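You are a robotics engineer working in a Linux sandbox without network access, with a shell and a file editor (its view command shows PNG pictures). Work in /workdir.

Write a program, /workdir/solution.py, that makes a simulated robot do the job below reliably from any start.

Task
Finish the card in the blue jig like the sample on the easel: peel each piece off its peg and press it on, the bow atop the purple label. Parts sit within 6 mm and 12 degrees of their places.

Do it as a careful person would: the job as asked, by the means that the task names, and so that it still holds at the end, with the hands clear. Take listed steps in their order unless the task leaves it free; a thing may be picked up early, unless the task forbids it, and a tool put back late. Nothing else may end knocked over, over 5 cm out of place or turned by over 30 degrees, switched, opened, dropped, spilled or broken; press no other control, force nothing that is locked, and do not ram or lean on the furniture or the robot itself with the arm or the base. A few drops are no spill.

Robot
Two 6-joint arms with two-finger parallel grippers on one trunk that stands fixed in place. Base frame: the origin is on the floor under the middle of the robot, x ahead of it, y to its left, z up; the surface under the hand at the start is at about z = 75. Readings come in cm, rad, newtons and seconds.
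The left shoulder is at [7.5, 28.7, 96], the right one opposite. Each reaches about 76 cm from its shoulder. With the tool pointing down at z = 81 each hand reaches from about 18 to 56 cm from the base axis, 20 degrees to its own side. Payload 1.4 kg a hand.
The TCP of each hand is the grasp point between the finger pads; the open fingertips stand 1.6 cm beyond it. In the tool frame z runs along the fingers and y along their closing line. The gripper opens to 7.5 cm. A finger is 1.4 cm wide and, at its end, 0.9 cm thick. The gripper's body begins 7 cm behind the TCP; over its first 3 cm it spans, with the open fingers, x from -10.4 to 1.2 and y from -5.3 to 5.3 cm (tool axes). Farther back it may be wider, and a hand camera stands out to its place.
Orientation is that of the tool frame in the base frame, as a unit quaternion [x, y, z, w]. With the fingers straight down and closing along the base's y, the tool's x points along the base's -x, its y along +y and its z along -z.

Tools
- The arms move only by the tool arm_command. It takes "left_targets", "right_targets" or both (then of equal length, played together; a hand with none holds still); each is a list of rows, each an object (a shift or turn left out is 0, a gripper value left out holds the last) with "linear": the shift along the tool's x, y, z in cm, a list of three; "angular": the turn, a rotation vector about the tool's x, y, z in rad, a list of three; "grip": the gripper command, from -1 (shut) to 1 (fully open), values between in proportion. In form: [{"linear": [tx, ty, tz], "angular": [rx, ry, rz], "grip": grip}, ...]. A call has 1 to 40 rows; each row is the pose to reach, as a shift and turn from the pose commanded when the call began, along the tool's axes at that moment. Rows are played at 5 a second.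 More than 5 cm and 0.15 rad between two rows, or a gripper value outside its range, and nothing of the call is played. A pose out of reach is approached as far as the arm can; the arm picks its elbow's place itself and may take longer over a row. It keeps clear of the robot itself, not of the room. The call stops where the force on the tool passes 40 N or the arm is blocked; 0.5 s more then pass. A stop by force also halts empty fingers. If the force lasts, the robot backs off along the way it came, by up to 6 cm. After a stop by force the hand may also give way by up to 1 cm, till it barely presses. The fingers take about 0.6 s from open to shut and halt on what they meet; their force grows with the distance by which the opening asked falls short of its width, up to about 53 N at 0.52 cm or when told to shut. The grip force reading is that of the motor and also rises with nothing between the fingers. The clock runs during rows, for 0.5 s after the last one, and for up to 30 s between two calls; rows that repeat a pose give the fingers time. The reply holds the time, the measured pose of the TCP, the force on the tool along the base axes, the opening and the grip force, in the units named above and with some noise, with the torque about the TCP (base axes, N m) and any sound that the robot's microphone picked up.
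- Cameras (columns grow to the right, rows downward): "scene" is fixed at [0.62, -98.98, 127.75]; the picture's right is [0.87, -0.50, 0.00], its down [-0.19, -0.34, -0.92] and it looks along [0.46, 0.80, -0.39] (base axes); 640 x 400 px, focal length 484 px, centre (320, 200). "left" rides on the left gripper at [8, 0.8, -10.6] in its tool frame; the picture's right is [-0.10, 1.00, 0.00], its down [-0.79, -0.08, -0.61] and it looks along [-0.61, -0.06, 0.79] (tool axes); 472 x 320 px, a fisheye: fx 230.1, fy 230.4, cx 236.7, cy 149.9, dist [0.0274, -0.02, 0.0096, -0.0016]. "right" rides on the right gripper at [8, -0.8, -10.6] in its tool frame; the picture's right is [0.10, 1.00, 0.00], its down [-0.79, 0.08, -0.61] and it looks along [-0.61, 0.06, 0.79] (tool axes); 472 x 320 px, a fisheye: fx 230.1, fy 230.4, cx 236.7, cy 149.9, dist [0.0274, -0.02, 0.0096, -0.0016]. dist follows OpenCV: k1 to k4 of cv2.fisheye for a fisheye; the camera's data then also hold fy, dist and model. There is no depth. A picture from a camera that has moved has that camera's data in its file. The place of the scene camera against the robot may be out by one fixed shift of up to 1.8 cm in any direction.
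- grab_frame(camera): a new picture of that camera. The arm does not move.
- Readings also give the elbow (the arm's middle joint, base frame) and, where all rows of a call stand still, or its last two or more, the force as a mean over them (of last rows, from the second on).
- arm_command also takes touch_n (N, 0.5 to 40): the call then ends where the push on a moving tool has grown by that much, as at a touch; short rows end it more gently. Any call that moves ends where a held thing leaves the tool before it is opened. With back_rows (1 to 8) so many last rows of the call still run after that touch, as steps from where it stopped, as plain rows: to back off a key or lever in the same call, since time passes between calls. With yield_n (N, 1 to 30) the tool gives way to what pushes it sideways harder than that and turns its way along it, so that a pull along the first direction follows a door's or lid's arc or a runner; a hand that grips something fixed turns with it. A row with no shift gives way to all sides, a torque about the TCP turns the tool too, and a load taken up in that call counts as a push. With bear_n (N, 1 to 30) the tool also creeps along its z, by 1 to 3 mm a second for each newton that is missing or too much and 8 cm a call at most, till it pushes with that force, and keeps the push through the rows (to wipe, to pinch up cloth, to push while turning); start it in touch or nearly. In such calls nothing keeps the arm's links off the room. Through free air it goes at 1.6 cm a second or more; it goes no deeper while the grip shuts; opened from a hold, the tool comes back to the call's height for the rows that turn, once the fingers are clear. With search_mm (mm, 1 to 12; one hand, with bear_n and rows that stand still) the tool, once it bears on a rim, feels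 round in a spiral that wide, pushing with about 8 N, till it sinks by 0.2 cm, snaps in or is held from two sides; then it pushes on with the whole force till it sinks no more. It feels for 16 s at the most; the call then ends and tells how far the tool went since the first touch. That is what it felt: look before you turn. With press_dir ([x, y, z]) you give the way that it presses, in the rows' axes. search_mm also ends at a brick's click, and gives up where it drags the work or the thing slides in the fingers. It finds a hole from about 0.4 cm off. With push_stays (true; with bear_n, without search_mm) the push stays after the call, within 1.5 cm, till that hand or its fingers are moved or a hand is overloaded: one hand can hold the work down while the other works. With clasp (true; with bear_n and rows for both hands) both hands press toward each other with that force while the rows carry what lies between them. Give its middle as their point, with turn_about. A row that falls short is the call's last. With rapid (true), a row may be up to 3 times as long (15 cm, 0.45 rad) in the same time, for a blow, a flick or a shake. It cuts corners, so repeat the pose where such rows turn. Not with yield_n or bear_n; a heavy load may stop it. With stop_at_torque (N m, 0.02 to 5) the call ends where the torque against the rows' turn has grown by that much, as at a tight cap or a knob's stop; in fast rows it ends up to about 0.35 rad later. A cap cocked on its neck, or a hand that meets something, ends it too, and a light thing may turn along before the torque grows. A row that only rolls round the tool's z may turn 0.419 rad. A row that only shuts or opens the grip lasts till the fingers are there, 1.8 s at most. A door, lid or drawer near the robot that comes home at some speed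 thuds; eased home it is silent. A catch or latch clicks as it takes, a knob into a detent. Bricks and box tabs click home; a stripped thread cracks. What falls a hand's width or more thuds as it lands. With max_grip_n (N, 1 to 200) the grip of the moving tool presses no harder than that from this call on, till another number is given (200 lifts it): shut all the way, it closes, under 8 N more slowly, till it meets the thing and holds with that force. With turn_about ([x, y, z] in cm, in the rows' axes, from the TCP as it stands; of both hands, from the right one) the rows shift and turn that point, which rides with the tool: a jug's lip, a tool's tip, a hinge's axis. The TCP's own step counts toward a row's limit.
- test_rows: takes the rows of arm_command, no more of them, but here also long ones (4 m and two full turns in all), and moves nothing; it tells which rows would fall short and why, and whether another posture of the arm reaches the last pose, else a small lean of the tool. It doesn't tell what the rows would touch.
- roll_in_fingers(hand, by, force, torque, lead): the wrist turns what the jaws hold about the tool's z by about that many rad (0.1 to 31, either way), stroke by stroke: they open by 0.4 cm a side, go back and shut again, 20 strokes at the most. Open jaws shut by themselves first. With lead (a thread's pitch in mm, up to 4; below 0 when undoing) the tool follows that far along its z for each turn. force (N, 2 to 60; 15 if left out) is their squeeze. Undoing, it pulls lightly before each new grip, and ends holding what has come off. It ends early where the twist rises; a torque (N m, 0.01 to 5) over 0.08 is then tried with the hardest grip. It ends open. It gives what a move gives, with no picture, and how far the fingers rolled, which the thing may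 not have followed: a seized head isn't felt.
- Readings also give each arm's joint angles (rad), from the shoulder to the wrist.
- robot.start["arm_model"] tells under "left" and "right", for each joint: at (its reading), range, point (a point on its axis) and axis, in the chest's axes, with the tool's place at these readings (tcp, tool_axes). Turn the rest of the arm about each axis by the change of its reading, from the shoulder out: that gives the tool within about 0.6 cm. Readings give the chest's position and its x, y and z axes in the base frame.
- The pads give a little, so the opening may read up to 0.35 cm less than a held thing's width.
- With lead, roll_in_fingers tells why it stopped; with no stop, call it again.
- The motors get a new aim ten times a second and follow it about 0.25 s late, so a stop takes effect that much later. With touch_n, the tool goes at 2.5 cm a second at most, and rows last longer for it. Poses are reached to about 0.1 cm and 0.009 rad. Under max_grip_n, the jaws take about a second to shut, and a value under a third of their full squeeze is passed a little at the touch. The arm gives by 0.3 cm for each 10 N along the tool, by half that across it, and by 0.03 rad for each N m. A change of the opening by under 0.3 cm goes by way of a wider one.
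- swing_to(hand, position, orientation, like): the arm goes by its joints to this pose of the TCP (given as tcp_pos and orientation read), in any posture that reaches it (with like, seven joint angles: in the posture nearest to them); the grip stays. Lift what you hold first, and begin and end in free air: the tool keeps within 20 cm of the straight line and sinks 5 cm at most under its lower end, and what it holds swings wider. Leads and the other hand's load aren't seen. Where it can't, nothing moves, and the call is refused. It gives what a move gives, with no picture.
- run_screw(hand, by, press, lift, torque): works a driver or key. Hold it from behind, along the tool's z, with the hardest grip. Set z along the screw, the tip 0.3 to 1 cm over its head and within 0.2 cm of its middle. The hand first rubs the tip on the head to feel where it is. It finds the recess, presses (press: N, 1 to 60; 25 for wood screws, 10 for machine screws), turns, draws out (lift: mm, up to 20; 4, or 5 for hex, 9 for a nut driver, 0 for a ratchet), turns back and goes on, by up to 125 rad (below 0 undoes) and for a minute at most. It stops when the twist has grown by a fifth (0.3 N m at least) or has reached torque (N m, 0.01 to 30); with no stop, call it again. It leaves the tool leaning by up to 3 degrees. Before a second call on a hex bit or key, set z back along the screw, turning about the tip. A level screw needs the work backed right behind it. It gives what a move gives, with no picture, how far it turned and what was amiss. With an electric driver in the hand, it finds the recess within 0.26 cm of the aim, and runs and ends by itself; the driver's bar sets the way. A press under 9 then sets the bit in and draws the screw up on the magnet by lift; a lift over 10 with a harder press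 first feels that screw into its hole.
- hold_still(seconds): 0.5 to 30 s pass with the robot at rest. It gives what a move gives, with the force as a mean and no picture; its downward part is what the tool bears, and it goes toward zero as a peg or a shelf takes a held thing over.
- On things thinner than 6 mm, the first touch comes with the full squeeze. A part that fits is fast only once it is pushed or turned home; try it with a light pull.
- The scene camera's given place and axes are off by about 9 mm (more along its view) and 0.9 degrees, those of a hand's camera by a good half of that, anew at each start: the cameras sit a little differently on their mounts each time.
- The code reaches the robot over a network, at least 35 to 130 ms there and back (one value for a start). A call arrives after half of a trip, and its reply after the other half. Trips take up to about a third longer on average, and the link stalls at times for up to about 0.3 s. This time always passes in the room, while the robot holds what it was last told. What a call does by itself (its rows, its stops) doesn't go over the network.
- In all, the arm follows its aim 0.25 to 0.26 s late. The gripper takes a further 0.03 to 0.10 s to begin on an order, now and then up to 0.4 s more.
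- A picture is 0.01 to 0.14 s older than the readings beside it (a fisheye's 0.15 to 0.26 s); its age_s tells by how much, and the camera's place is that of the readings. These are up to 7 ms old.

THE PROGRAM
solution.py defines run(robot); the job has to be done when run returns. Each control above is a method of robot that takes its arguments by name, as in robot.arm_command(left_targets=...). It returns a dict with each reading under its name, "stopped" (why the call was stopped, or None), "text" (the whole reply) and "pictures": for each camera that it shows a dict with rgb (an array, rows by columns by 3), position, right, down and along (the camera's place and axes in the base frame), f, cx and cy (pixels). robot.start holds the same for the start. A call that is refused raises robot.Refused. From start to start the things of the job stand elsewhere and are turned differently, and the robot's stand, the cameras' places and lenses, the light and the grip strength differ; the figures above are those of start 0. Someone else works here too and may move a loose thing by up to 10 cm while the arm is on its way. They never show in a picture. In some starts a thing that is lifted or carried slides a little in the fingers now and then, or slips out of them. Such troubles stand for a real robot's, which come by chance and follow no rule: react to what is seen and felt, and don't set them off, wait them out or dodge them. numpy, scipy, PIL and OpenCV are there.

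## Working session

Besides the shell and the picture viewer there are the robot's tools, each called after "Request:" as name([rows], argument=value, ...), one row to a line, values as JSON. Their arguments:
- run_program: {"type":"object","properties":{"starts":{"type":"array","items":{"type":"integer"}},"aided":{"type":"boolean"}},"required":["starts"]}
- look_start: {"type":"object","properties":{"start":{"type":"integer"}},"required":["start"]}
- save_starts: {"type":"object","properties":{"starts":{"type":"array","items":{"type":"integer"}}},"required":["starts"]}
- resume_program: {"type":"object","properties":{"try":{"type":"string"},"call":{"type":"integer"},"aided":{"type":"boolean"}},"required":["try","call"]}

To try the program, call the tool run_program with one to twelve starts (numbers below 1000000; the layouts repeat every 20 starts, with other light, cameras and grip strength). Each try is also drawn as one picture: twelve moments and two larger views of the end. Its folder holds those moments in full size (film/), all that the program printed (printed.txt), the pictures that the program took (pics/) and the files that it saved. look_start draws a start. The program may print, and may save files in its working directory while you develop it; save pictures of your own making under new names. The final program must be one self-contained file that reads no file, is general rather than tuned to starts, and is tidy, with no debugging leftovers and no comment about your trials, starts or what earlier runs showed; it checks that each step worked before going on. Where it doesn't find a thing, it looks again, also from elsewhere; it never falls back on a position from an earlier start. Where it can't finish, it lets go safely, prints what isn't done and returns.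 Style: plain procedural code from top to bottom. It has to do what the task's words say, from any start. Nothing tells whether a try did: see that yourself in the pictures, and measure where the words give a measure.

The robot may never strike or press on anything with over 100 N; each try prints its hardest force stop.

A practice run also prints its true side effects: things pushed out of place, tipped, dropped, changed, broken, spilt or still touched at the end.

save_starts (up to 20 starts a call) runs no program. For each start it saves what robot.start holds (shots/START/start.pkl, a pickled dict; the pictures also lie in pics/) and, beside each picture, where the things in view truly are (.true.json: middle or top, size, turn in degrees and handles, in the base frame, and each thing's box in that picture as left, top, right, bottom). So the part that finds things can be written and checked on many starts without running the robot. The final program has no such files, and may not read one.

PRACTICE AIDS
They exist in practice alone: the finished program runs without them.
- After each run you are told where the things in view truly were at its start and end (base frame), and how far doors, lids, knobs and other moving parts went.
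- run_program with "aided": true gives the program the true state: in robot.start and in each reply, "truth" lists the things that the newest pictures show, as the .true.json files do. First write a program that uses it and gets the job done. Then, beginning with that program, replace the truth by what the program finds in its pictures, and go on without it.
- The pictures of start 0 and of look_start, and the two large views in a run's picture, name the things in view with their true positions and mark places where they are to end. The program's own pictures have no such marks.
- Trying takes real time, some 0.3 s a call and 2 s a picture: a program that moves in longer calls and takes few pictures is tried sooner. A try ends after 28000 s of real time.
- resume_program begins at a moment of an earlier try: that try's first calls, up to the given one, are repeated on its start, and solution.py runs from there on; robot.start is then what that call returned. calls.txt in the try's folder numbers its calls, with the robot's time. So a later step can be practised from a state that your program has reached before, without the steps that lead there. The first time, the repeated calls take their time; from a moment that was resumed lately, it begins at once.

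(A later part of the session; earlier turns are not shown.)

```bash
cd /workdir; cat src/00_head.py src/10_geometry.py src/20_arm.py src/30_camera.py
```

```text
"""Finish the card in the blue jig: take each piece, lay it in its place and press it on.

Lengths are in cm. The card's frame has its origin on the table under the middle of the card,
x to the card's right, y to its top and z up.
"""
from itertools import product

import cv2
import numpy as np
from numpy.linalg import inv
from scipy.ndimage import map_coordinates, maximum_filter1d
from scipy.optimize import least_squares
from scipy.spatial.transform import Rotation
from scipy.special import ndtr

UP = np.array([0.0, 0.0, 1.0])
HANDS = {"left": 1, "right": -1}
TABLE_Z = 75.0
SAG = 0.4

# The gripper, in the tool's axes from the fingertips; a finger's y counts outward from its pad.
TIP = 1.6
FULL_GAP = 7.5
JOINT_SPARE = np.array([0.1, 0.1, 0.0, 0.45, 0.03, 0.1, 0.06])
FINGER_OUTLINE = [(-3.59, 0, -4.5), (-2.09, 0, -2.1), (-0.4, 0, -0.05), (0.6, 0, 0), (0.6, 0.3, 0),
                  (0.88, 0.61, -3.06), (0.92, 1.96, -6.4)]
FINGER_PARTS = [FINGER_OUTLINE[1:6] + [(0.88, 0, -3.06)],
                FINGER_OUTLINE[:2] + FINGER_OUTLINE[5:] + [(-6.5, 0, -8), (0.9, 0, -8), (0.9, 2.3, -7.5)]]
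# The steps that enclose a finger: height above the tip, back, front, thickness, and the number of points along and across.
FINGER_LEVELS = [(-0.04, -0.72, 0.72, 0.9, 3, 3), (1.12, -3.15, 0.9, 1.0, 6, 2), (2.9, -5.1, 1.0, 1.4, 8, 2),
                 (4.7, -7.2, 1.0, 2.0, 6, 2), (6.4, -9.0, 1.0, 2.4, 6, 2)]
BODY_EDGE = (1.2, 0, -8.2)
CAMERA_AXES = {hand: [(-0.0975 * side, 0.9952, 0), (-0.787, -0.077 * side, -0.612), (-0.609, -0.0596 * side, 0.791)]
               for hand, side in HANDS.items()}

COLOURS = {name: np.array(rgb, float) for name, rgb in {
    "card": (46, 36, 38), "jig": (92, 138, 165), "mat": (190, 151, 158), "wood": (207, 172, 127),
    "white": (240, 236, 228), "tape": (110, 170, 155), "brown": (115, 88, 58), "grey": (135, 133, 128),
    "yellow": (262, 255, 145), "purple": (117, 67, 148), "orange": (250, 148, 63), "lilac": (175, 123, 200),
    "green": (165, 195, 95), "navy": (90, 82, 112), "black": (52, 50, 50), "shade": (105, 78, 83)}.items()}

# The station's plates: colour, colour around it, bounds (x0, x1, y0, y1), height of top and of foot.
PLATES = [("card", "jig", (-5.44, 5.44, -7.05, 7.05), 0.8, 0.8),
          ("jig", "mat", (-6.86, 6.86, -8.46, 8.46), 0.8, 0.0),
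          ("wood", "mat", (10.6, 32.43, -7.92, 7.92), 0.6, 0.0),
          ("mat", "white", (-27.6, 34.98, -11.48, 12.97), 0.0, 0.0)]

PEGS = [(14.3, 3.98), (22.3, 3.98), (29.5, 3.98), (14.3, -4.5), (22.1, -4.5), (29.0, -4.5)]
PEG_RADIUS, PEG_TOP = 0.6, 2.55
# Room left for the tools behind the mat (bounds, height), and for the easel until its place is known.
KEEP_OUT = [((0.1, 2.9, 17.1, 19.9), 9.5), ((16, 23, 19.7, 25), 6.5), ((16, 23, 25, 34), 8.5), ((34.5, 63, 20.5, 40), 2.0),
            ((-40, -4, 24, 50), 18.0)]
EASEL_ROOM = ((-30, -7, -11, 22), 15.3)
# The easel about the middle of its foot: half width, half depth, height, and the slope and middle of the sample.
EASEL_X, EASEL_Y, EASEL_TOP, SAMPLE_SLOPE, SAMPLE_MIDDLE = 6.8, 6.1, 15.0, 0.956, (0, -1.32, 6.28)
TABLE_EDGE = -12.0
# The slab that carries the arms (base frame), and the distance from it that the arms keep with these parts of the hand.
SLAB_FRONT, SLAB_BOTTOM, SLAB_TOP, SLAB_SPARE = 15.0, 79.8, 85.0, 1.6
SHELL = [((-9.4, 0.7, -6.1, 6.1), (5.0, 6.2, 7.4, 8.7)), ((-7.4, 0.9, -3.1, 3.1), (10, 12, 14, 16, 19, 22)),
         ((7.7, 9.4, -1.6, 1.6), (12.6, 14, 15.5))]
CELL, MAP_ORIGIN, MAP_SHAPE = 0.1, np.array([-45.0, -60.0]), (1100, 1200)

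# Where the left hand stops to look for the station (x, y, yaw; base frame); the right one mirrors it.
FIRST_LOOKS = [[(37, 12, -0.5), (35, 26, -0.6)], [(42, 10, -1.0), (33, 30, 0.3)], [(30, 14, 0.0), (42, 32, -1.2)]]
SURVEY = [(20, 9), (33, -6), (4, -4), (33, 9), (20, -6), (8, 8), (42, 0), (25, 18), (10, 17), (-4, 10), (42, 14)]
LEANS = np.radians([-30, -20, -10, 0, 10, 20, 30])
GRIP_N, PRESS_N = 7.5, 13
# Tries for each piece, and the cost above which a grasp waits until the pieces round it are out of the way.
TRIES, AWKWARD = 12, 16


# ---------------------------------------------------------------- geometry

def pose(R, p):
    R, p = np.asarray(R, float), np.asarray(p, float)
    T = np.zeros(np.broadcast_shapes(R.shape[:-2], p.shape[:-1]) + (4, 4))
    T[..., :3, :3], T[..., :3, 3], T[..., 3, 3] = R, p, 1
    return T


def turn(v):
    """Rotation matrices of rotation vectors."""
    v = np.array(v, float)
    return Rotation.from_rotvec(v.reshape(-1, 3)).as_matrix().reshape(v.shape + (3,))


def rotation_vector(R):
    return Rotation.from_matrix(np.array(R).reshape(-1, 3, 3)).as_rotvec().reshape(R.shape[:-1])


def spin(angle):
    return turn(np.multiply.outer(angle, UP))


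def flat(x, y, z, yaw=0.0):
    return pose(spin(yaw), np.stack(np.broadcast_arrays(x, y, z), -1))


def heading(T):
    return np.arctan2(T[..., 1, 0], T[..., 0, 0])


def carry(T, points):
    """Points (n by 3) taken through one pose or through a stack of poses."""
    return points @ np.swapaxes(T[..., :3, :3], -1, -2) + T[..., None, :3, 3]


def nudge(T, x):
    """T turned about its own origin by x[:3] and shifted by x[3:], in the outer axes."""
    return pose(turn(x[..., :3]) @ T[..., :3, :3], T[..., :3, 3] + x[..., 3:])


def difference(A, B):
    """The nudge that takes B to A."""
    R = A[..., :3, :3] @ np.swapaxes(B[..., :3, :3], -1, -2)
    return np.concatenate([rotation_vector(R), A[..., :3, 3] - B[..., :3, 3]], -1)


def raised(T, height):
    return flat(0, 0, height) @ T


def pointing_down(yaw, lean=0.0):
    """Tool axes with the camera behind the fingers, as seen along yaw, and the tips leaning ahead."""
    return spin(yaw) @ np.diag([-1.0, 1, -1]) @ turn(np.multiply.outer(lean, [0, -1.0, 0]))


def box(x0, x1, y0, y1):
    return np.array([[x0, y0], [x1, y0], [x1, y1], [x0, y1]], float)


def oval(x, y, rx, ry):
    a = np.linspace(0, 2 * np.pi, 48, endpoint=False)
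    return np.c_[x + rx * np.cos(a), y + ry * np.sin(a)]


def along_rim(corners, step):
    """Points round a polygon, at most a step apart."""
    return np.concatenate([np.linspace(a, b, int(np.linalg.norm(b - a) / step) + 1, endpoint=False)
                           for a, b in zip(corners, np.roll(corners, -1, 0))])


def lattice(xs, ys, z=0.0):
    return np.stack(np.broadcast_arrays(*np.meshgrid(xs, ys), z), -1).astype(float)


def combinations(*values):
    return [column.ravel() for column in np.meshgrid(*values)]


def soft(error, scale):
    """Residuals whose squares let outliers count for little."""
    return np.sign(error) * np.sqrt(np.log1p((error / scale) ** 2))


# ---------------------------------------------------------------- the arms
# Poses are those of the fingertips in the card's frame unless a name says otherwise.

def read_tips(w, hand, q):
    """Where the motors put the fingertips (base frame), and the Jacobian there."""
    model = w["start"]["arm_model"][hand]
    T, joints = pose(np.array(w["start"]["chest axes"]).T, w["start"]["chest position"]), []
    for i, (axis, point, at) in enumerate(zip(np.array(model["axis"]), np.array(model["point"]), model["at"])):
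        R = turn(np.multiply.outer(q[..., i] - at, axis))
        T = T @ pose(R, point - R @ point)
        joints.append((T[..., :3, :3] @ axis, T[..., :3, :3] @ point + T[..., :3, 3]))
    T = T @ pose(np.array(model["tool_axes"]).T, model["tcp"]) @ flat(0, 0, TIP)
    return T, np.stack([np.concatenate([a, np.cross(a, T[..., :3, 3] - p)], -1) for a, p in joints], -1)


def error_modes(T, J):
    """How likely offsets of the joints, of the tool and of the station shift the fingertips."""
    H = np.zeros(J.shape[:-1] + (16,))
    H[..., :7] = 0.035 * J
    H[..., :3, 7:10], H[..., 3:, 10:13] = 0.01 * T[..., :3, :3], 0.2 * T[..., :3, :3]
    H[..., 3:, 13:] = np.eye(3)
    return H


def true_tips(w, hand, q):
    """Where the fingertips really are, by what the hand's camera has shown so far."""
    fit = w["fit"][hand]
    T, J = read_tips(w, hand, q)
    nearby = np.exp(-((q - fit["q"]) ** 2).sum(-1) / 0.5)[..., None]
    return inv(w["station"]) @ nudge(T, error_modes(T, J) @ fit["offsets"] + nearby * fit["rest"]), J


def blank_fit():
    return {"A": np.eye(16), "b": np.zeros(16), "offsets": np.zeros(16), "q": 0.0, "rest": np.zeros(6), "views": 0}


def learn_tips(w, hand, q, seen):
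    fit = w["fit"][hand]
    T, J = read_tips(w, hand, q)
    H, error = error_modes(T, J), difference(w["station"] @ seen, T)
    weight = np.repeat([0.006, 0.15], 3) ** -2
    fit["A"] += H.T @ (weight[:, None] * H)
    fit["b"] += H.T @ (weight * error)
    offsets = np.linalg.solve(fit["A"], fit["b"])
    fit.update(offsets=offsets, q=q, rest=error - H @ offsets, views=fit["views"] + 1)


def joints_for(w, hand, goal):
    """Joint angles for the poses, and how far they stay inside the joints' ranges (below 0: out of reach)."""
    model = w["start"]["arm_model"][hand]
    low, high = np.array(model["range"]).T
    q = np.zeros(goal.shape[:-2] + (7,)) + model["at"]
    weight = np.repeat([20.0, 1.0], 3)
    for _ in range(14):
        T, J = true_tips(w, hand, q)
        error = (weight * difference(w["station"] @ goal, w["station"] @ T))[..., None]
        Jt = np.swapaxes(J, -1, -2) * weight
        step = np.linalg.solve(Jt @ np.swapaxes(Jt, -1, -2) + np.eye(7), Jt @ error)[..., 0]
        q = q + np.clip(step, -0.6, 0.6)
        q[..., :6] = np.clip(q[..., :6], (low + JOINT_SPARE / 2)[:6], high[:6])
        q[..., 6] = (q[..., 6] + np.pi) % (2 * np.pi) - np.pi
    room = np.minimum(q - low, high - q) - JOINT_SPARE
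    return q, np.where(np.abs(error).max((-1, -2)) < 0.1, room[..., high > low].min(-1), -1.0)


def joints(w, hand):
    return np.array(w["reading"][hand + "_joint angles"])


def tips(w, hand):
    return true_tips(w, hand, joints(w, hand))[0]


def gap(w, hand):
    return w["reading"][hand + "_finger_gap"]


def bearing(w, hand):
    """The upward force on the tool."""
    return w["reading"][hand + "_contact_force"][2]


def command(w, hand, rows, **options):
    """Play the rows; gives the reason for a stop, or None."""
    try:
        w["reading"] = reply = w["robot"].arm_command(**{hand + "_targets": rows}, **options)
    except w["robot"].Refused as refusal:
        return f"refused: {refusal}"
    if "left the tool" in (reply["stopped"] or ""):
        w["load"].pop(hand, None)
    return reply["stopped"] or ("out of reach" if "out of reach" in reply["text"] else None)


def rest(w, hand):
    """Wait until the arm stands still."""
    for _ in range(6):
        before = joints(w, hand)
        w["reading"] = w["robot"].hold_still(seconds=0.5)
        if np.abs(joints(w, hand) - before).max() < 0.005:
            return


def follow(w, hand, path, step, **options):
    """Go through the poses in rows of at most step cm."""
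    q = np.concatenate([[joints(w, hand)], joints_for(w, hand, path)[0]])
    short = difference(path, true_tips(w, hand, q[1:])[0])
    if short[:, 5].max() > 0.6 or np.abs(short * [10, 10, 10, 1, 1, 1]).max() > 3:
        return "out of reach"
    read, fine = read_tips(w, hand, q)[0] @ flat(0, 0, -TIP), []
    for last, T in zip(read, read[1:]):
        move = difference(T, last)
        count = int(max(np.linalg.norm(move[3:]) / step, np.linalg.norm(move[:3]) / 0.13)) + 1
        fine += [nudge(last, move * (i + 1) / count) for i in range(count)]
    origin = read[0]
    while fine:
        local = inv(origin) @ np.array(fine[:38])
        count = int(np.argmax(np.r_[np.abs(heading(local)) > 2.6, True]))
        rows = [{"linear": T[:3, 3].tolist(), "angular": rotation_vector(T[:3, :3]).tolist()} for T in local[:count]]
        origin, fine = fine[count - 1], fine[count:]
        stopped = command(w, hand, rows + rows[-1:], **options)
        if stopped:
            return stopped
    return None


def glide(w, hand, goal, step=1.5, **options):
    return follow(w, hand, goal[None], step, **options)


def is_at(w, hand, goal, distance, angle):
    miss = difference(goal, tips(w, hand))
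    return np.linalg.norm(miss[3:] * [1, 1, 0.6]) < distance and np.linalg.norm(miss[:3]) < angle


def settle(w, hand, goal):
    """Close in on a pose nearby, against the joints' friction. True when there."""
    for _ in range(4):
        if is_at(w, hand, goal, 0.12, 0.025) or glide(w, hand, goal, 0.8):
            break
    return is_at(w, hand, goal, 0.35, 0.06)


def travel(w, hand, goal):
    """Go to a pose by a way that the wrist can turn and that passes over everything. True when there."""
    loaded = holds(w, hand)
    for attempt in range(3):
        here, q = tips(w, hand), joints(w, hand)
        there = joints_for(w, hand, goal)[0]
        move = goal[:3, 3] - here[:3, 3]
        share = np.linspace(0, 1, int(max(np.linalg.norm(move) / 2.5, np.abs(there - q).max() / 0.1)) + 2)[:, None]
        path = true_tips(w, hand, q + share * (there - q))[0]
        straight = pose(path[:, :3, :3], here[:3, 3] + share * move)
        if attempt < 2 and joints_for(w, hand, straight)[1].min() > -0.15:
            path = straight
        path[-1] = goal
        if len(path) > 2:
            path[:, 2, 3] += maximum_filter1d(np.maximum(0, 1.2 - headroom(w, path, hand)), 3)
            path = off_slab(w, hand, path, 0.7 + attempt)
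            path[:, 2, 3] += maximum_filter1d(np.maximum(0, 1.2 - headroom(w, path, hand)), 3)
        stopped = follow(w, hand, np.concatenate([path, goal[None]]), 3.0 if loaded else 4.0)
        if not stopped and is_at(w, hand, goal, 1.0, 0.08):
            return True
        if loaded and not holds(w, hand):
            break
    return False


def holds(w, hand):
    return hand in w["load"] and gap(w, hand) > 0.6


def set_gap(w, hand, width, force=200):
    return command(w, hand, [{"grip": float(np.clip(2 * width / FULL_GAP - 1, -1, 1))}] * 2, max_grip_n=force)


# ---------------------------------------------------------------- the hand cameras

def project(view, camera, points):
    """Pixels of points, by the fisheye model."""
    X = (points - camera[:3, 3]) @ camera[:3, :3]
    radius = np.hypot(X[..., 0], X[..., 1]) + 1e-9
    angle = np.arctan2(radius, X[..., 2])
    scale = angle * np.polyval([*view["dist"][::-1], 1], angle ** 2) / radius
    return np.stack([view["cx"] + view["f"] * scale * X[..., 0], view["cy"] + view["fy"] * scale * X[..., 1]], -1)


def sample(image, pixels):
    return cv2.remap(image, pixels.astype(np.float32), None, cv2.INTER_LINEAR)


def as_view(w, hand, reply):
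    picture = reply["pictures"][hand]
    return dict(picture, hand=hand, q=joints(w, hand), gap=gap(w, hand), image=picture["rgb"].astype(np.float32))


def snap(w, hand):
    return as_view(w, hand, w["robot"].grab_frame(camera=hand))


def free_pixels(view, mount):
    """1 where the picture shows the room, 0 on the gripper and outside the lens."""
    rows, columns = np.indices(view["image"].shape[:2])
    free = (np.hypot(columns - view["cx"], rows - view["cy"]) < 240).astype(np.float32)
    for side in (-1, 1):
        for part in FINGER_PARTS:
            outline = project(view, mount, (np.array(part) + [0, view["gap"] / 2, 0]) * [1, side, 1])
            cv2.fillConvexPoly(free, cv2.convexHull(outline.round().astype(np.int32)), 0)
    free[int(project(view, mount, np.array(BODY_EDGE))[1]):] = 0
    return cv2.erode(free, np.ones((3, 3)), borderValue=0)


def table_pixels(w, view):
    """1 where the picture shows the table, 0 on the gripper, the slab and its shadow, the floor, the tools and the easel."""
    rows, columns = np.indices(view["free"].shape)
    x, y = (columns - view["cx"]) / view["f"], (rows - view["cy"]) / view["fy"]
    radius = np.hypot(x, y) + 1e-9
    angle = radius / np.polyval([*view["dist"][::-1], 1], radius ** 2)
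    rays = np.dstack([x * np.sin(angle) / radius, y * np.sin(angle) / radius, np.cos(angle)]) @ view["camera"][:3, :3].T
    eye = view["camera"][:3, 3]
    points = eye - rays * eye[2] / np.minimum(rays[..., 2:], -0.01)
    lit = carry(w["station"], points)[..., 0] > SLAB_FRONT + 0.5
    tall, shown = w["fixed"] * (w["fixed"] > w["ground"]), (points[..., 1] > TABLE_EDGE) & lit & in_sight(w, eye, points)
    for z in np.arange(0.1, min(8, eye[2])):
        shown &= height_at(tall, points + (eye - points) * z / eye[2]) < z
    return view["free"] * shown


def edge_profiles(view, camera, points, along, reach):
    """Pixel lines across the model's edges, in half-pixel steps, with their directions."""
    pixels = project(view, camera, points)
    tangent = project(view, camera, points + 0.02 * along) - pixels
    normal = tangent[:, ::-1] * [-1, 1] / np.linalg.norm(tangent, axis=1)[:, None]
    steps = np.arange(-reach - 3, reach + 3.1, 0.5)
    return pixels[:, None] + steps[:, None] * normal[:, None], normal, np.exp(-0.5 * (steps[6:-6] / reach) ** 2)


def edge_pixels(image, lines, normal, best):
    """The place of the colour step, to a fraction of a pixel, in the best window of each line."""
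    window = lines[np.arange(len(lines))[:, None], best[:, None] + np.arange(13)]
    colours = sample(image, window)
    rise = colours[:, -1:] - colours[:, :1]
    share = ((colours - colours[:, :1]) * rise).sum(-1) / ((rise ** 2).sum(-1) + 1e-6)
    return window[:, 0] + 0.5 * (12.5 - np.clip(share, 0, 1).sum(1))[:, None] * normal


def fit_edges(view, prior, spread, reaches, find_edges):
    """The camera pose near the prior that lays a model on its edges, and how many of them then agree."""
    x, agree = np.zeros(6), 0
    for reach in reaches:
        points, pixels, normal = find_edges(nudge(prior, x), reach)

        def miss(x):
            return ((project(view, nudge(prior, x), points) - pixels) * normal).sum(1)

        x = least_squares(lambda x: np.r_[soft(miss(x), reach / 5), x / np.repeat(spread, 3)], x, max_nfev=8).x
        agree = int((np.abs(miss(x)) < 0.8).sum())
    return nudge(prior, x), agree


def calibrate_mount(w, hand, views):
    """The camera's true pose on the hand, from the dark fingers' outline against the brightest background."""
    view = views[0]
    read = pose(np.array([view["right"], view["down"], view["along"]]).T, view["position"])
    prior = inv(read_tips(w, hand, view["q"])[0]) @ read
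    prior[:3, :3] = turn(rotation_vector(np.array(CAMERA_AXES[hand]).T))
    image = np.max([v["image"] for v in views], 0)
    grey = image.mean(2) * 200 / np.percentile(image.mean(2), 85)
    points, along = [], []
    for side in (-1, 1):
        corners = (np.array(FINGER_OUTLINE) + [0, view["gap"] / 2, 0]) * [1, side, 1]
        for a, b in zip(corners, corners[1:]):
            count = int(np.clip(6 * np.linalg.norm(b - a), 2, 11))
            points += [a + (b - a) * (i + 0.5) / count for i in range(count)]
            along += [side * (a - b)] * count
    points, along = np.array(points), np.array(along)

    def find_edges(camera, reach):
        lines, normal, near = edge_profiles(view, camera, points, along, reach)
        g = sample(grey, lines)
        score = (g[:, 8:-4] - g[:, 4:-8]) * (g[:, :-12] < 105) * (g[:, 12:] > g[:, :-12] + 45) * near
        good = score.max(1) > 10
        return points[good], edge_pixels(image, lines, normal, score.argmax(1))[good], normal[good]

    w["mount"][hand], agree = fit_edges(view, prior, (0.004, 0.2), (18, 12, 7, 4, 3), find_edges)
    return agree > 0.5 * len(points)


def tint(colour):
    """Two hue values and, weighted less, the brightness."""
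    log = np.log(np.asarray(colour, np.float32) + 15)
    return np.stack([log[..., 0] - log[..., 1], log[..., 2] - log[..., 1], 0.3 * log.mean(-1)], -1)


def station_edges():
    """Points along the edges of plates and peg tops: x, y, top, foot, outward x and y, colours in and out."""
    edges = []
    for inner, outer, bounds, top, foot in PLATES:
        corners = box(*bounds)
        for a, b in zip(corners, np.roll(corners, -1, 0)):
            length = np.linalg.norm(b - a)
            edges += [[*(a + (b - a) * s / length), top, foot, *((b - a)[::-1] * [1, -1] / length),
                       *COLOURS[inner], *COLOURS[outer]] for s in np.arange(0.3, length - 0.2, 0.5)]
    edges += [[*(peg + PEG_RADIUS * out), PEG_TOP, PEG_TOP, *out, *COLOURS["white"], *COLOURS["wood"]]
              for peg in PEGS for out in oval(0, 0, 1, 1)[::4]]
    return np.array(edges)


def locate_camera(w, view, prior, spread, reaches):
    """The camera's pose in the card's frame, from the station's edges."""
    tints, edges = tint(cv2.GaussianBlur(view["image"], (0, 0), 0.7)), w["edges"]
    inner, outer = (tint(np.minimum(view["gain"] * edges[:, None, i:i + 3], 255)) for i in (6, 9))
    change, outward = outer - inner, np.c_[edges[:, 4:6], np.zeros(len(edges))]

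    def find_edges(camera, reach):
        points = edges[:, :3].copy()
        facing = ((camera[:3, 3] - points) * outward).sum(1) > 0
        points[facing, 2] = edges[facing, 3]
        lines, normal, near = edge_profiles(view, camera, points, np.cross(UP, outward), reach)
        t, free = sample(tints, lines), sample(view["free"], lines) > 0.99
        jump = t[:, 12:] - t[:, :-12]
        alike = (jump * change).sum(-1) > 0.75 * np.linalg.norm(jump, axis=-1) * np.linalg.norm(change, axis=-1)
        level = (t * change).sum(-1) / ((change ** 2).sum(-1) + 1e-4)
        inside = np.exp(-((t[:, :-12] - inner) ** 2).sum(-1) / 0.18)
        score = (level[:, 8:-4] - level[:, 4:-8]) * alike * inside * free[:, 12:] * free[:, :-12] * near
        good = score.max(1) > 0.1
        return points[good], edge_pixels(view["image"], lines, normal, score.argmax(1))[good], normal[good]

    return fit_edges(view, prior, spread, reaches, find_edges)


def picture_gain(view, camera):
    """Brightness and colour cast of a picture, from the jig, the board and the mat."""
    points = lattice(np.arange(-12, 34.5, 0.4), np.arange(-11, 12.5, 0.4), 0.5)
    pixels = project(view, camera, points)
    colours, open_ = sample(view["image"], pixels), sample(view["free"], pixels) > 0.99
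    ratios = [np.ones((20, 3))]
    for name, _, (x0, x1, y0, y1), _, _ in PLATES[1:]:
        within = (x0 < points[..., 0]) & (points[..., 0] < x1) & (y0 < points[..., 1]) & (points[..., 1] < y1)
        alike = np.linalg.norm((tint(colours) - tint(COLOURS[name]))[..., :2], axis=-1) < 0.15
        ratios.append(colours[open_ & within & alike] / COLOURS[name])
    ratios = np.concatenate(ratios)
    return np.median(ratios / ratios.mean(1)[:, None], 0) * np.percentile(ratios.mean(1), 60)


def place_view(w, view):
    """Find where a picture was taken from, and learn from it how the arm's readings err."""
    hand, mount = view["hand"], w["mount"][view["hand"]]
    prior = true_tips(w, hand, view["q"])[0]
    view["free"] = free_pixels(view, mount)
    view["gain"] = picture_gain(view, prior @ mount)
    edges = w["edges"][:, :3]
    shown = (sample(view["free"], project(view, prior @ mount, edges[None]))[0] > 0.99)
    enough = max(25, 0.4 * (shown & in_sight(w, (prior @ mount)[:3, 3], edges)).sum())
    camera, view["agree"] = locate_camera(w, view, prior @ mount, (0.012, 0.2), (12, 7, 4, 3))
    if view["agree"] < enough or not w["fit"][hand]["views"]:
        guesses = [nudge(prior, np.array([a, b, 0, 0, 0, 0])) for a in (-0.06, 0, 0.06) for b in (-0.06, 0, 0.06)]
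        camera, view["agree"] = max((locate_camera(w, view, g @ mount, (0.05, 1.0), (24, 16, 10, 6, 4, 3))
                                     for g in guesses), key=lambda found: found[1])
        enough = max(enough, 100)
    view["located"], view["enough"] = view["agree"] >= enough, enough
    if view["located"]:
        learn_tips(w, hand, view["q"], camera @ inv(mount))
    view["tips"] = true_tips(w, hand, view["q"])[0]
    view["camera"] = view["tips"] @ mount
    return view


def look(w, hand):
    rest(w, hand)
    return place_view(w, snap(w, hand))


def guess_station(w, view):
    """Roughly where the jig and the board lie (base frame), by their colours, and how well they match."""
    mount, cell = w["mount"][view["hand"]], 0.5
    ground = lattice(np.arange(-30, 110, cell), np.arange(-80, 80, cell), TABLE_Z)
    pixels = project(view, read_tips(w, view["hand"], view["q"])[0] @ mount, ground)
    tints, free = tint(sample(view["image"], pixels)), sample(free_pixels(view, mount), pixels)
    masks = {p[0]: np.exp(-((tints - tint(COLOURS[p[0]])) ** 2).sum(-1) / 0.04) * free for p in PLATES}
    best = (0.0, None)
    for yaw in np.radians(np.arange(-180, 180, 6)):
        plan = np.full((145, 145), -1, np.int16)
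        for index in reversed(range(len(PLATES))):
            corners = box(*PLATES[index][2]) @ spin(yaw)[:2, :2].T
            cv2.fillConvexPoly(plan, (corners / cell + 72).round().astype(np.int32), index)
        score = sum(cv2.matchTemplate(masks[p[0]], np.float32(plan == i), cv2.TM_CCORR) / np.sqrt((plan == i).sum())
                    for i, p in enumerate(PLATES))
        _, value, _, (column, row) = cv2.minMaxLoc(score)
        if value > best[0]:
            best = (value, flat(*ground[row + 72, column + 72], yaw))
    return best
```

```bash
cd /workdir; cat src/40_map.py src/45_pieces.py src/50_survey.py
```

```text
# ---------------------------------------------------------------- what is in the way

def paint(heights, outline, level):
    """Raise the height map to a level within an outline."""
    corners = ((outline[:, :2] - MAP_ORIGIN) / CELL).round().astype(np.int32)
    inside = cv2.fillPoly(np.zeros(MAP_SHAPE, np.uint8), [corners], 1) > 0
    heights[inside] = np.maximum(heights[inside], level)


def height_at(heights, points):
    cells = np.clip((points[..., :2] - MAP_ORIGIN) / CELL + 0.5, 0, np.array(MAP_SHAPE[::-1]) - 1).astype(int)
    return heights[cells[..., 1], cells[..., 0]]


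def draw_maps(w):
    """Heights of what a piece can lie on (ground), and of all that the hand must keep off (fixed)."""
    w["ground"] = np.zeros(MAP_SHAPE, np.float32)
    for _, _, bounds, top, _ in PLATES:
        paint(w["ground"], box(*bounds), top)
    for x, y in PEGS:
        paint(w["ground"], oval(x, y, PEG_RADIUS, PEG_RADIUS), PEG_TOP)
    w["fixed"] = w["ground"].copy()
    for bounds, top in KEEP_OUT + [EASEL_ROOM] * (w["easel"] is None):
        paint(w["fixed"], box(*bounds), top)
    for y in np.arange(-EASEL_Y, EASEL_Y, 0.4) if w["easel"] is not None else []:
        face = SAMPLE_MIDDLE[2] + (y - SAMPLE_MIDDLE[1]) * np.tan(SAMPLE_SLOPE)
        outline = np.c_[box(-EASEL_X, EASEL_X, y, EASEL_Y), np.zeros(4)]
        paint(w["fixed"], carry(w["easel"], outline), min(face + 2.5, EASEL_TOP))
    redraw(w)


def widened(heights, margin):
    size = 2 * round(margin / CELL) + 1
    return cv2.dilate(heights, cv2.getStructuringElement(cv2.MORPH_ELLIPSE, (size, size)))


def obstacles(w, but=None, loose=True):
    """Heights of the station and of the pieces, but for one; without loose, only of those that are pressed on."""
    heights = w["fixed"].copy()
    for piece in w["pieces"].values():
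        if piece is not but and piece["pose"] is not None and (loose or piece["pressed"]):
            outline = carry(piece["pose"], piece["outline"])
            paint(heights, outline, outline[:, 2].max() + piece["thick"] - piece["face"])
    return heights


def redraw(w):
    w["wide"] = widened(obstacles(w), 0.8)


def body_points():
    """Points round the gripper's body, the wrist and the camera."""
    rims = [((-10.4, 1.2, -5.3, 5.3), (8.6, 11.6)), ((-9, 1.2, -4, 4), (15, 20)), ((1.2, 9.7, -2.2, 2.2), (10.6, 15))]
    return np.concatenate([np.c_[rim, np.full(len(rim), -up)] for bounds, levels in rims for up in levels
                           for rim in [along_rim(box(*bounds), 1.6)]])


def finger_points(opening):
    """Points of both fingers' skins, the tips' first, for one opening or an array of openings."""
    levels = [lattice(np.linspace(back, front, count), np.linspace(0, thick, rows), -up).reshape(-1, 3)
              for up, back, front, thick, count, rows in FINGER_LEVELS]
    points = np.concatenate(levels)[:, None] + np.multiply.outer(opening, [0, 0.5, 0])[..., None, None, :]
    return (points * [[1, 1, 1], [1, -1, 1]]).reshape(np.shape(opening) + (-1, 3))


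def clearance(heights, poses, points):
    """How far each point of the hand is above the height map, at each pose."""
    placed = carry(poses, points)
    return placed[..., 2] - height_at(heights, placed)


def headroom(w, poses, hand):
    """The least height of the hand, and of what it holds, above anything within a margin."""
    points = [body_points(), finger_points(gap(w, hand)), w["load"].get(hand, np.zeros((0, 3)))]
    return clearance(w["wide"], poses, np.concatenate(points)).min(-1)


def slab_push(w, hand, q, spare=0.0):
    """How far ahead the hand must go from these joint angles to keep off the slab (below 0: it is clear)."""
    shell = [np.c_[box(*bounds), np.full(4, -up)] for bounds, levels in SHELL for up in levels]
    points = carry(read_tips(w, hand, q)[0], np.concatenate([finger_points(5.0), *shell]))
    apart = np.maximum(points[..., 2] - SLAB_TOP, SLAB_BOTTOM - points[..., 2]).clip(0)
    reach = (SLAB_SPARE + spare) ** 2 - apart ** 2
    return np.where(reach > 0, SLAB_FRONT + np.sqrt(np.abs(reach)) - points[..., 0], -9).max(-1)


def off_slab(w, hand, path, spare=0.0):
    """The poses, moved ahead as far as the slab asks."""
    push = maximum_filter1d(slab_push(w, hand, joints_for(w, hand, path)[0], spare).clip(0), 3)
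    return pose(np.eye(3), push[:, None] * w["station"][0, :3]) @ path


def above(w, hand, goal, height):
    return off_slab(w, hand, raised(goal, height)[None])[0]


def effort(w, hand, poses):
    """How awkward the poses are for an arm; inf where it cannot take them."""
    q, room = joints_for(w, hand, poses)
    push, across = slab_push(w, hand, q), -HANDS[hand] * (w["station"] @ poses)[..., 1, 3]
    cost = 10 * np.maximum(0, 0.2 - room) + 1.5 * np.maximum(0, push + 1) + 0.2 * np.maximum(0, across - 8)
    cost += 3 * np.maximum(0, 1.0 - q[..., 3]) + 15 * np.maximum(0, 0.7 - q[..., 3]) + 0.15 * np.abs(q[..., 6])
    return np.where((room < 0) | (push > 0) | (clearance(w["wide"], poses, body_points()).min(-1) < 0.4), np.inf, cost)


def in_sight(w, eyes, points, spare=0.15):
    """Whether the robot's slab leaves the lines from eyes to points free."""
    eyes, points = (p @ w["station"][:3, :3].T + w["station"][:3, 3] for p in (eyes, points))
    shares = np.clip([(eyes[..., 2] - z) / (eyes[..., 2] - points[..., 2]) for z in (SLAB_BOTTOM, SLAB_TOP)], 0, 1)
    return (eyes[..., 0] + shares * (points[..., 0] - eyes[..., 0])).min(0) > SLAB_FRONT + SLAB_SPARE + spare


def blindness(w, hand, poses):
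    """A cost for poses from which the camera sees too little of the station to tell where it is."""
    X = carry(inv(poses @ w["mount"][hand]), w["edges"][::4, :3])
    shown = (np.abs(X[..., 0]) < 1.2 * X[..., 2]) & (np.abs(X[..., 1] + 0.1 * X[..., 2]) < 0.6 * X[..., 2])
    return 3 * np.maximum(0, 1 - shown.sum(-1) / 30)


# ---------------------------------------------------------------- the pieces
# A piece's frame lies in the middle of its printed face, with x to its right and y to its top.

def mirrored(half):
    return np.array(half + [(-x, y) for x, y in half[::-1]], float)


BAT = mirrored([(0.15, 0.78), (0.42, 1.25), (0.45, 0.41), (0.76, 0.5), (1.28, 1.22), (1.93, 0.74), (2.21, -0.39),
                (1.79, -0.2), (1.42, -0.78), (1.01, -0.5), (0.64, -1.05), (0.41, -0.92), (0.2, -1.22)])
BOW = mirrored([(0.3, 0.58), (1.5, 0.95), (1.65, 0.95), (1.65, -0.07), (0.7, -0.05), (1.52, -0.52), (1.17, -0.6),
                (1.1, -0.96), (0.35, -0.1)])
BOW_LOOPS = np.c_[mirrored([(0.3, 0.58), (1.5, 0.95), (1.7, 0.95), (1.7, -0.1)]), np.zeros(8)]
BANNER = mirrored([(2.45, 0.79), (2.15, 0), (2.45, -0.79)])

# In the order of work: coloured parts, white border, thickness, height of the face, and place (x, y, on what).
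PIECES = {
    "bat": ({"navy": BAT}, 0.17, 0.4, 0.4, (2.04, -1.89, [])),
    "banner": ({"orange": BANNER}, 0.03, 0.4, 0.4, (2.04, -4.84, [])),
    "pumpkin": ({"orange": oval(0, -1.58, 1.72, 1.14), "lilac": oval(-0.09, 0.29, 1.27, 0.84),
                 "green": oval(0, 1.62, 0.87, 0.64)}, 0.18, 0.4, 0.4, (-2.66, -3.16, [])),
    "moon": ({"yellow": oval(0, 0, 2.93, 2.93)}, 0.02, 0.4, 0.4, (0.16, 3.19, [])),
    "label": ({"purple": oval(0, 0, 1.78, 1.78)}, 0.02, 0.4, 0.4, (0.56, 2.9, ["moon"])),
    "bow": ({"dark": BOW}, 0.05, 0.8, 0.28, (0.56, 3.83, ["moon", "label"]))}
ROUND = ("moon", "label")
# Only the bow, held across its knot or a loop, is narrower than this.
KNOT = 1.4

# Where the others can be gripped: the turn of the closing line from the piece's y (degrees), a point on it, and a cost.
GRIPS = {"pumpkin": [(90, 0, -1.4, 0.4), (0, 0.05, 1.4, 0.6)], "bat": [(90, 0, -0.1, 0), (0, 0, 0, 0)],
         "banner": [(0, 0, 0, 0), (0, -1.2, 0, 0.4), (0, 1.2, 0, 0.4), (90, 0, 0, 0)],
         "bow": [(90, 0, 0.3, 0), (0, 0, 0, 0.8)]}

# Lettering that tells which way up a piece lies: top left corner, cell size (below 0 for dark ink), and ink.
LETTERING = {
    "label": ((-1.0, 0.2), 0.08, [
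        "                          ",
        "   ...            .+      ",
        "  .+++           .#+.     ",
        " .++++.          +#+      ",
        " .+++..... .  ...##+.     ",
        " .+#++###+++++#+####++..  ",
        ".+..+##################+. ",
        ".#+.+##++######+##++###+. ",
        " ++.+#+......+.......##.  ",
        " ....++             .++   ",
        "     ..             ...   ",
        "                          ",
        "              ...         ",
        "              +#.         ",
        "         .   .##.         ",
        "        ...  +#+   .      ",
        "  .....++.++.###..++++.   ",
        " .++++#+#++#####++#####.  ",
        " .+##+++#+#############.  ",
        " .+++...++++++...++.+++   ",
        "                          "]),
    "banner": ((-1.8, 0.24), -0.06, [
        "                           ..             ...                ",
        " ... .... .++. .+.  ..   .++++......+....++##+.+++..++...+.  ",
        " .++.+++..+##+.+++ .++. .+#++#++++++##++++###++###+.+##++#+  ",
        " .#####+.+###+.+#+ .++...#+..+#+########++###++###..+#####+  ",
        " .######++####++#+ .++..+#+..+#++#######+++#+.+##+..+#####+  ",
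        " .##++##+#####++#+..+#+.+#+++++.+#######+.+#++++#++.+#####+  ",
        " .++..+++#+++#++##+++#++.+##+++..+#+++#+..+#+..+#+..++.+##+  ",
        "  ... ..........++++.+.. ..++.   .......  .++.........  .+.  ",
        "                 ..                                          "])}


def touched(rim, angle, offset):
    """Where the two fingers meet a rim, along a closing line."""
    local = rim @ spin(np.radians(angle))
    span = local[np.abs(local[:, 0] - offset) < 0.7, 1]
    return np.array([span.min(), span.max()]) if len(span) else np.full(2, np.nan)


def grips_of(name, outline, makeshift):
    """Frames with y along a closing line, and for each the piece's width there and a cost.

    With makeshift 1 any two nearly parallel sides will do, with makeshift 2 any line near the piece's middle."""
    if name == "bow":
        outline = np.c_[BOW, np.zeros(len(BOW))] if makeshift == 2 else BOW_LOOPS
    rim, grips = along_rim(outline, 0.05), []
    ways = [(angle, 0, 0) for angle in range(0, 180, 15)] if name in ROUND else \
        [(angle + skew, spin(np.radians(angle + skew))[:2, 0] @ (x, y), cost + (skew / 9) ** 2)
         for angle, x, y, cost in GRIPS[name] for skew in (0, -7, 7, -14, 14)]
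    if makeshift == 1:
        for angle, offset in product(range(0, 180, 5), np.arange(-1.2, 1.3, 0.4)):
            low, high = (touched(rim, angle, offset + 0.45) - touched(rim, angle, offset - 0.45)) / 0.9
            if abs(high - low) < 0.6 and abs(high + low) < 2.0:
                ways.append((angle, offset, 1 + 8 * abs(high - low) + 2 * abs(high + low) + 2 * abs(offset)))
    if makeshift == 2:
        ways += [(angle, offset, AWKWARD + 15 * abs(offset)) for angle in range(0, 180, 8) for offset in np.arange(-1, 1.1, 0.2)]
    for angle, offset, cost in ways:
        span = touched(rim, angle, offset)
        grips += [(flat(0, 0, 0, np.radians(angle)) @ flat(offset, span.mean(), 0, half), np.ptp(span), cost)
                  for half in (0, np.pi)]
    return [np.array(column) for column in zip(*grips)]


def new_piece(name):
    parts, border, thick, face, (x, y, base) = PIECES[name]
    grid = lattice(*2 * [np.linspace(-3.6, 3.6, 73)])
    depth = {colour: np.array([[cv2.pointPolygonTest(np.float32(outline), (p[0], p[1]), True) for p in row]
                               for row in grid], np.float32) for colour, outline in parts.items()}
    corners = np.concatenate([*parts.values(), [(0.1, 2.75), (1.6, -0.28)] if name == "pumpkin" else [(0, 0)]])
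    hull = cv2.convexHull(np.float32(corners[:, None] + oval(0, 0, border, border)).reshape(-1, 2))
    hull = cv2.approxPolyDP(hull, 0.02, True)[:, 0]
    outline = np.c_[hull, np.zeros(len(hull))]
    goal = flat(x, y, PLATES[0][3] + sum(PIECES[below][2] for below in base) + face)
    return {"name": name, "grid": grid, "depth": depth, "outline": outline, "thick": thick, "face": face, "base": base,
            "goal": goal, "pose": None, "last": None, "pressed": False, "hemmed": False,
            "tries": 0, "setbacks": 0, "failed": [], "waits": [], "refuted": []}


def colour_maps(w, view):
    """For each colour, how surely each pixel shows it; under "table", which pixels count."""
    if "maps" not in view:
        tints = tint(cv2.GaussianBlur(view["image"], (0, 0), 0.5))
        odds = np.array([np.exp(-((tints - tint(np.minimum(view["gain"] * rgb, 255))) ** 2).sum(-1) / 0.02)
                         for rgb in COLOURS.values()])
        maps = dict(zip(COLOURS, odds / (odds.sum(0) + 1e-3)))
        view["maps"] = dict(maps, dark=maps["black"] + maps["card"], navy=maps["navy"] + 0.7 * maps["black"],
                            table=np.float32(table_pixels(w, view)))
    return view["maps"]


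def spot(w, view, piece, middle, reach, avoid):
    """The best match of a piece in the view, in a level area round a middle: score (up to 1) and pose."""
    maps = colour_maps(w, view)
    points = lattice(*(np.arange(m - r - 3.6, m + r + 3.7, 0.2) for m, r in zip(middle, reach)), middle[2])
    pixels = project(view, view["camera"], points)
    shown = sample(maps["table"], pixels)
    planes = {colour: sample(maps[colour], pixels) for colour in piece["depth"]}
    places = points[18:-18, 18:-18]
    allowed = height_at(w["fixed"], places) == height_at(w["ground"], places)
    for point in avoid:
        allowed &= np.linalg.norm(places[..., :2] - point, axis=-1) > 1.8
    best = (-1.0, None)
    for yaw in [0] if piece["name"] in ROUND else np.arange(0, 360, 12):
        score, turning = 0, cv2.getRotationMatrix2D((36, 36), -yaw, 1)
        for colour, depth in piece["depth"].items():
            depth = cv2.warpAffine(depth, turning, (73, 73), borderValue=-1)[::2, ::2]
            inside, ring = np.float32(depth > 0), np.float32((depth < -0.1) & (depth > -0.7))
            score += cv2.matchTemplate(planes[colour] * shown, inside / inside.sum(), cv2.TM_CCORR)
            score -= cv2.matchTemplate(planes[colour] * (0.8 + 0.7 * shown), ring / ring.sum(), cv2.TM_CCORR)
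        _, value, _, (column, row) = cv2.minMaxLoc(score * allowed / len(planes))
        if value > best[0]:
            best = (value, flat(*places[row, column], np.radians(yaw)))
    return best


def fit_piece(w, views, piece, prior, spread, blurs=(0.3, 0.12)):
    """The pose that lays a piece on its colours in all the views; spread is the prior's, in the piece's axes.

    Also gives, for each view, the share of the piece's rim that is in sight and how well that part matches."""
    x, spread = np.zeros(7), np.array(spread) * [1, 1, 0.01 if piece["name"] in ROUND else 1, 1, 1, 1]
    for blur in blurs:
        terms, step = [], 1 + (blur > 0.2)
        for view in views:
            maps = colour_maps(w, view)
            sigma = 0.8 * blur * view["f"] / np.linalg.norm(view["camera"][:3, 3] - prior[:3, 3])
            table = cv2.GaussianBlur(maps["table"], (0, 0), sigma)
            for colour, depth in piece["depth"].items():
                rim = np.abs(depth[::step, ::step]) < 2 * blur + 0.1
                points = piece["grid"][::step, ::step][rim]
                seen = cv2.GaussianBlur(maps[colour] * maps["table"], (0, 0), sigma) / (table + 1e-3)
                pixels = project(view, view["camera"], carry(prior @ nudge(np.eye(4), x[:6]), points)[None])
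                terms.append((view, seen, points, depth[::step, ::step][rim], sample(table, pixels)[0] > 0.7))

        def misses(x):
            T = prior @ nudge(np.eye(4), x[:6])
            return [shown * (map_coordinates(seen, project(view, view["camera"], carry(T, points)).T[::-1], order=1)
                             - ndtr((depth + x[6]) / blur)) for view, seen, points, depth, shown in terms]

        x = least_squares(lambda x: np.r_[0.25 * soft(np.concatenate(misses(x)), 0.3), x / [*spread, 0.05]], x,
                          max_nfev=12).x
    sums = np.array([(len(term[4]), term[4].sum(), (miss ** 2).sum()) for term, miss in zip(terms, misses(x))])
    total, shown, wrong = sums.reshape(len(views), -1, 3).sum(1).T
    return prior @ nudge(np.eye(4), x[:6]), shown / total, 1 - (wrong + 1) / (0.4 * shown + 1)


def lettering_match(view, piece, poses):
    """How well the lettering matches the view (-1 to 1) at each of the poses, allowing for small shifts."""
    (left, top), cell, rows = LETTERING[piece["name"]]
    ink = np.float32([[np.sign(cell) * " .+#".index(c) for c in row] for row in rows])
    points = lattice(left + abs(cell) * np.arange(-2, ink.shape[1] + 2), top - abs(cell) * np.arange(-2, len(ink) + 2))
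    green = np.ascontiguousarray(view["image"][..., 1])
    patches = [sample(green, project(view, view["camera"], points @ T[:3, :3].T + T[:3, 3])) for T in poses]
    return np.array([cv2.matchTemplate(patch, ink, cv2.TM_CCOEFF_NORMED).max() for patch in patches])

# ---------------------------------------------------------------- looking round

def park(w, hand):
    travel(w, hand, inv(w["station"]) @ pose(pointing_down(0.0), [32, 38 * HANDS[hand], TABLE_Z + 22]))
    w["at_work"].discard(hand)


def take_turn(w, hand):
    """Clear the other hand away before this one works."""
    for other in w["at_work"] - {hand}:
        park(w, other)
    w["at_work"].add(hand)


def look_at(w, point, distance, earlier=(), way=-UP):
    """Look at a point from the best viewpoint of either hand, well aside from earlier views. Gives the view or None."""
    yaw, lean, ahead, aside = combinations(np.radians(np.arange(0, 360, 15)), LEANS, [0.26, 0.45], [-0.35, 0, 0.35])
    R = pointing_down(yaw, lean)
    sight = (R @ turn(np.c_[aside, -ahead, 0 * ahead]))[:, :, 2]
    eye, options = point - distance * sight, []
    lines = point - np.multiply.outer(np.arange(2, distance), sight)
    cost = 3 * (np.maximum(0, np.arccos(sight @ way) - 0.35) + ahead + np.abs(aside))
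    cost += 4 * (lines[..., 2] < height_at(w["wide"], lines)).any(0)
    cost += sum(weight * ~in_sight(w, eye, point - [0, beyond, 0]) for beyond, weight in [(0, 20), (0.8, 4), (1.6, 2)])
    for view in earlier:
        line = point - view["camera"][:3, 3]
        cost += 10 * np.maximum(0, 0.6 - np.arccos(np.clip(sight @ line / np.linalg.norm(line), -1, 1)))
    for hand in HANDS:
        poses = pose(R, eye - R @ w["mount"][hand][:3, 3])
        turning = np.arccos(np.clip(R[:, :, 1] @ tips(w, hand)[:3, 1], -1, 1))
        total = cost + effort(w, hand, poses) + blindness(w, hand, poses) + 0.25 * turning + 1.5 * (hand not in w["at_work"])
        total[headroom(w, poses, hand) < 1.2] = np.inf
        options.append((total.min(), hand, poses[total.argmin()]))
    total, hand, goal = min(options, key=lambda option: option[0])
    if total == np.inf:
        return None
    take_turn(w, hand)
    travel(w, hand, goal)
    return look(w, hand)


def fitted_station(w, views):
    """The card's frame in the base frame, such that the fingertips were where the motors read them."""
    read = np.array([read_tips(w, v["hand"], v["q"])[0][:3, 3] for v in views])
    seen = np.array([v["tips"][:3, 3] for v in views])
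    a, b = ((p - p.mean(0)) @ [1, 1j, 0] for p in (read, seen))
    yaw = np.angle((a * b.conj()).sum() + np.exp(1j * heading(w["station"])))
    return flat(*(read.mean(0) - spin(yaw) @ seen.mean(0) - SAG * UP), yaw)


def find_station(w):
    """Calibrate both cameras and find the card's frame. Gives the pictures taken, or None."""
    views = [as_view(w, hand, w["start"]) for hand in HANDS]
    for stops in FIRST_LOOKS:
        for hand, side in HANDS.items():
            for x, y, yaw in stops:
                glide(w, hand, pose(pointing_down(side * yaw), [x, side * y, TABLE_Z + 21]), 4.0)
                rest(w, hand)
                views.append(snap(w, hand))
        if not all([calibrate_mount(w, hand, [v for v in views if v["hand"] == hand]) for hand in HANDS]):
            continue
        guesses = [guess_station(w, view) for view in views]
        order = np.argsort([-guess[0] for guess in guesses])
        w["station"], first = guesses[order[0]][1], views[order[0]]
        if place_view(w, first)["agree"] >= 200:
            for _ in range(2):
                w["station"] = fitted_station(w, [v for v in views if v.get("agree", 0) >= 100])
                w["fit"] = {hand: blank_fit() for hand in HANDS}
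                for index in order:
                    place_view(w, views[index])
            if all(w["fit"][hand]["views"] for hand in HANDS):
                return views
        w["station"], w["fit"] = np.eye(4), {hand: blank_fit() for hand in HANDS}
    return None


def easel_match(w, views, easels):
    """For each pose of the easel, how well the views show the sample on it (up to 1)."""
    rim = along_rim(box(*PLATES[0][2]), 1.0)
    marks = [("yellow", 0.4, oval(*PIECES["moon"][4][:2], 2.6, 2.6)[::4], 0.4),
             ("orange", 0.4, oval(*PIECES["banner"][4][:2], 1.8, 0.5)[::4], 0.2),
             ("dark", 0.0, 0.88 * rim, 0.4), ("dark", 0.0, 1.08 * rim, -0.4)]
    face, score = easels @ pose(turn([SAMPLE_SLOPE, 0, 0]), SAMPLE_MIDDLE), 0
    for colour, height, points, weight in marks:
        points, seen, shown = carry(face, np.c_[points, np.full(len(points), height)]), 0, 2
        for view in views:
            pixels = project(view, view["camera"], points)
            seen += sample(cv2.GaussianBlur(colour_maps(w, view)[colour], (0, 0), 2) * view["free"], pixels).sum(1)
            shown += sample(view["free"], pixels).sum(1)
        score += weight * seen / shown
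    return score


def find_easel(w):
    """Find where the easel stands, so that the hands can work beside it."""
    views, best = [], np.array([-17.0, 3.0, -0.1])
    for way in [(0, 0.45, -0.89), (0.2, 0.3, -0.93), (-0.3, 0.5, -0.81), (0, 0.1, -0.99)]:
        views += filter(None, [look_at(w, np.array([*best[:2], 7.0]), 24, way=np.array(way))])
        found = np.array([-18.0, 5.0, -0.1])
        for step, counts in [(1.0, (8, 14, 10)), (0.25, (4, 4, 4))]:
            offsets = np.stack(np.meshgrid(*(np.arange(-n, n + 1) for n in counts)), -1).reshape(-1, 3)
            x, y, yaw = (found + step * offsets * [1, 1, 0.08]).T
            match = easel_match(w, views, flat(x, y, 0, yaw))
            found = np.c_[x, y, yaw][np.argmax(match)]
        if np.max(match) > 0.2 and np.linalg.norm(found - best) < 1.0:
            w["easel"] = flat(found[0], found[1], 0, found[2])
            break
        best = found
    draw_maps(w)


def new_world(robot):
    return {"robot": robot, "start": robot.start, "reading": robot.start, "station": np.eye(4), "mount": {},
            "edges": station_edges(), "fit": {hand: blank_fit() for hand in HANDS}, "easel": None, "load": {},
            "at_work": set(HANDS), "searched": {}, "pieces": {name: new_piece(name) for name in PIECES}}
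```

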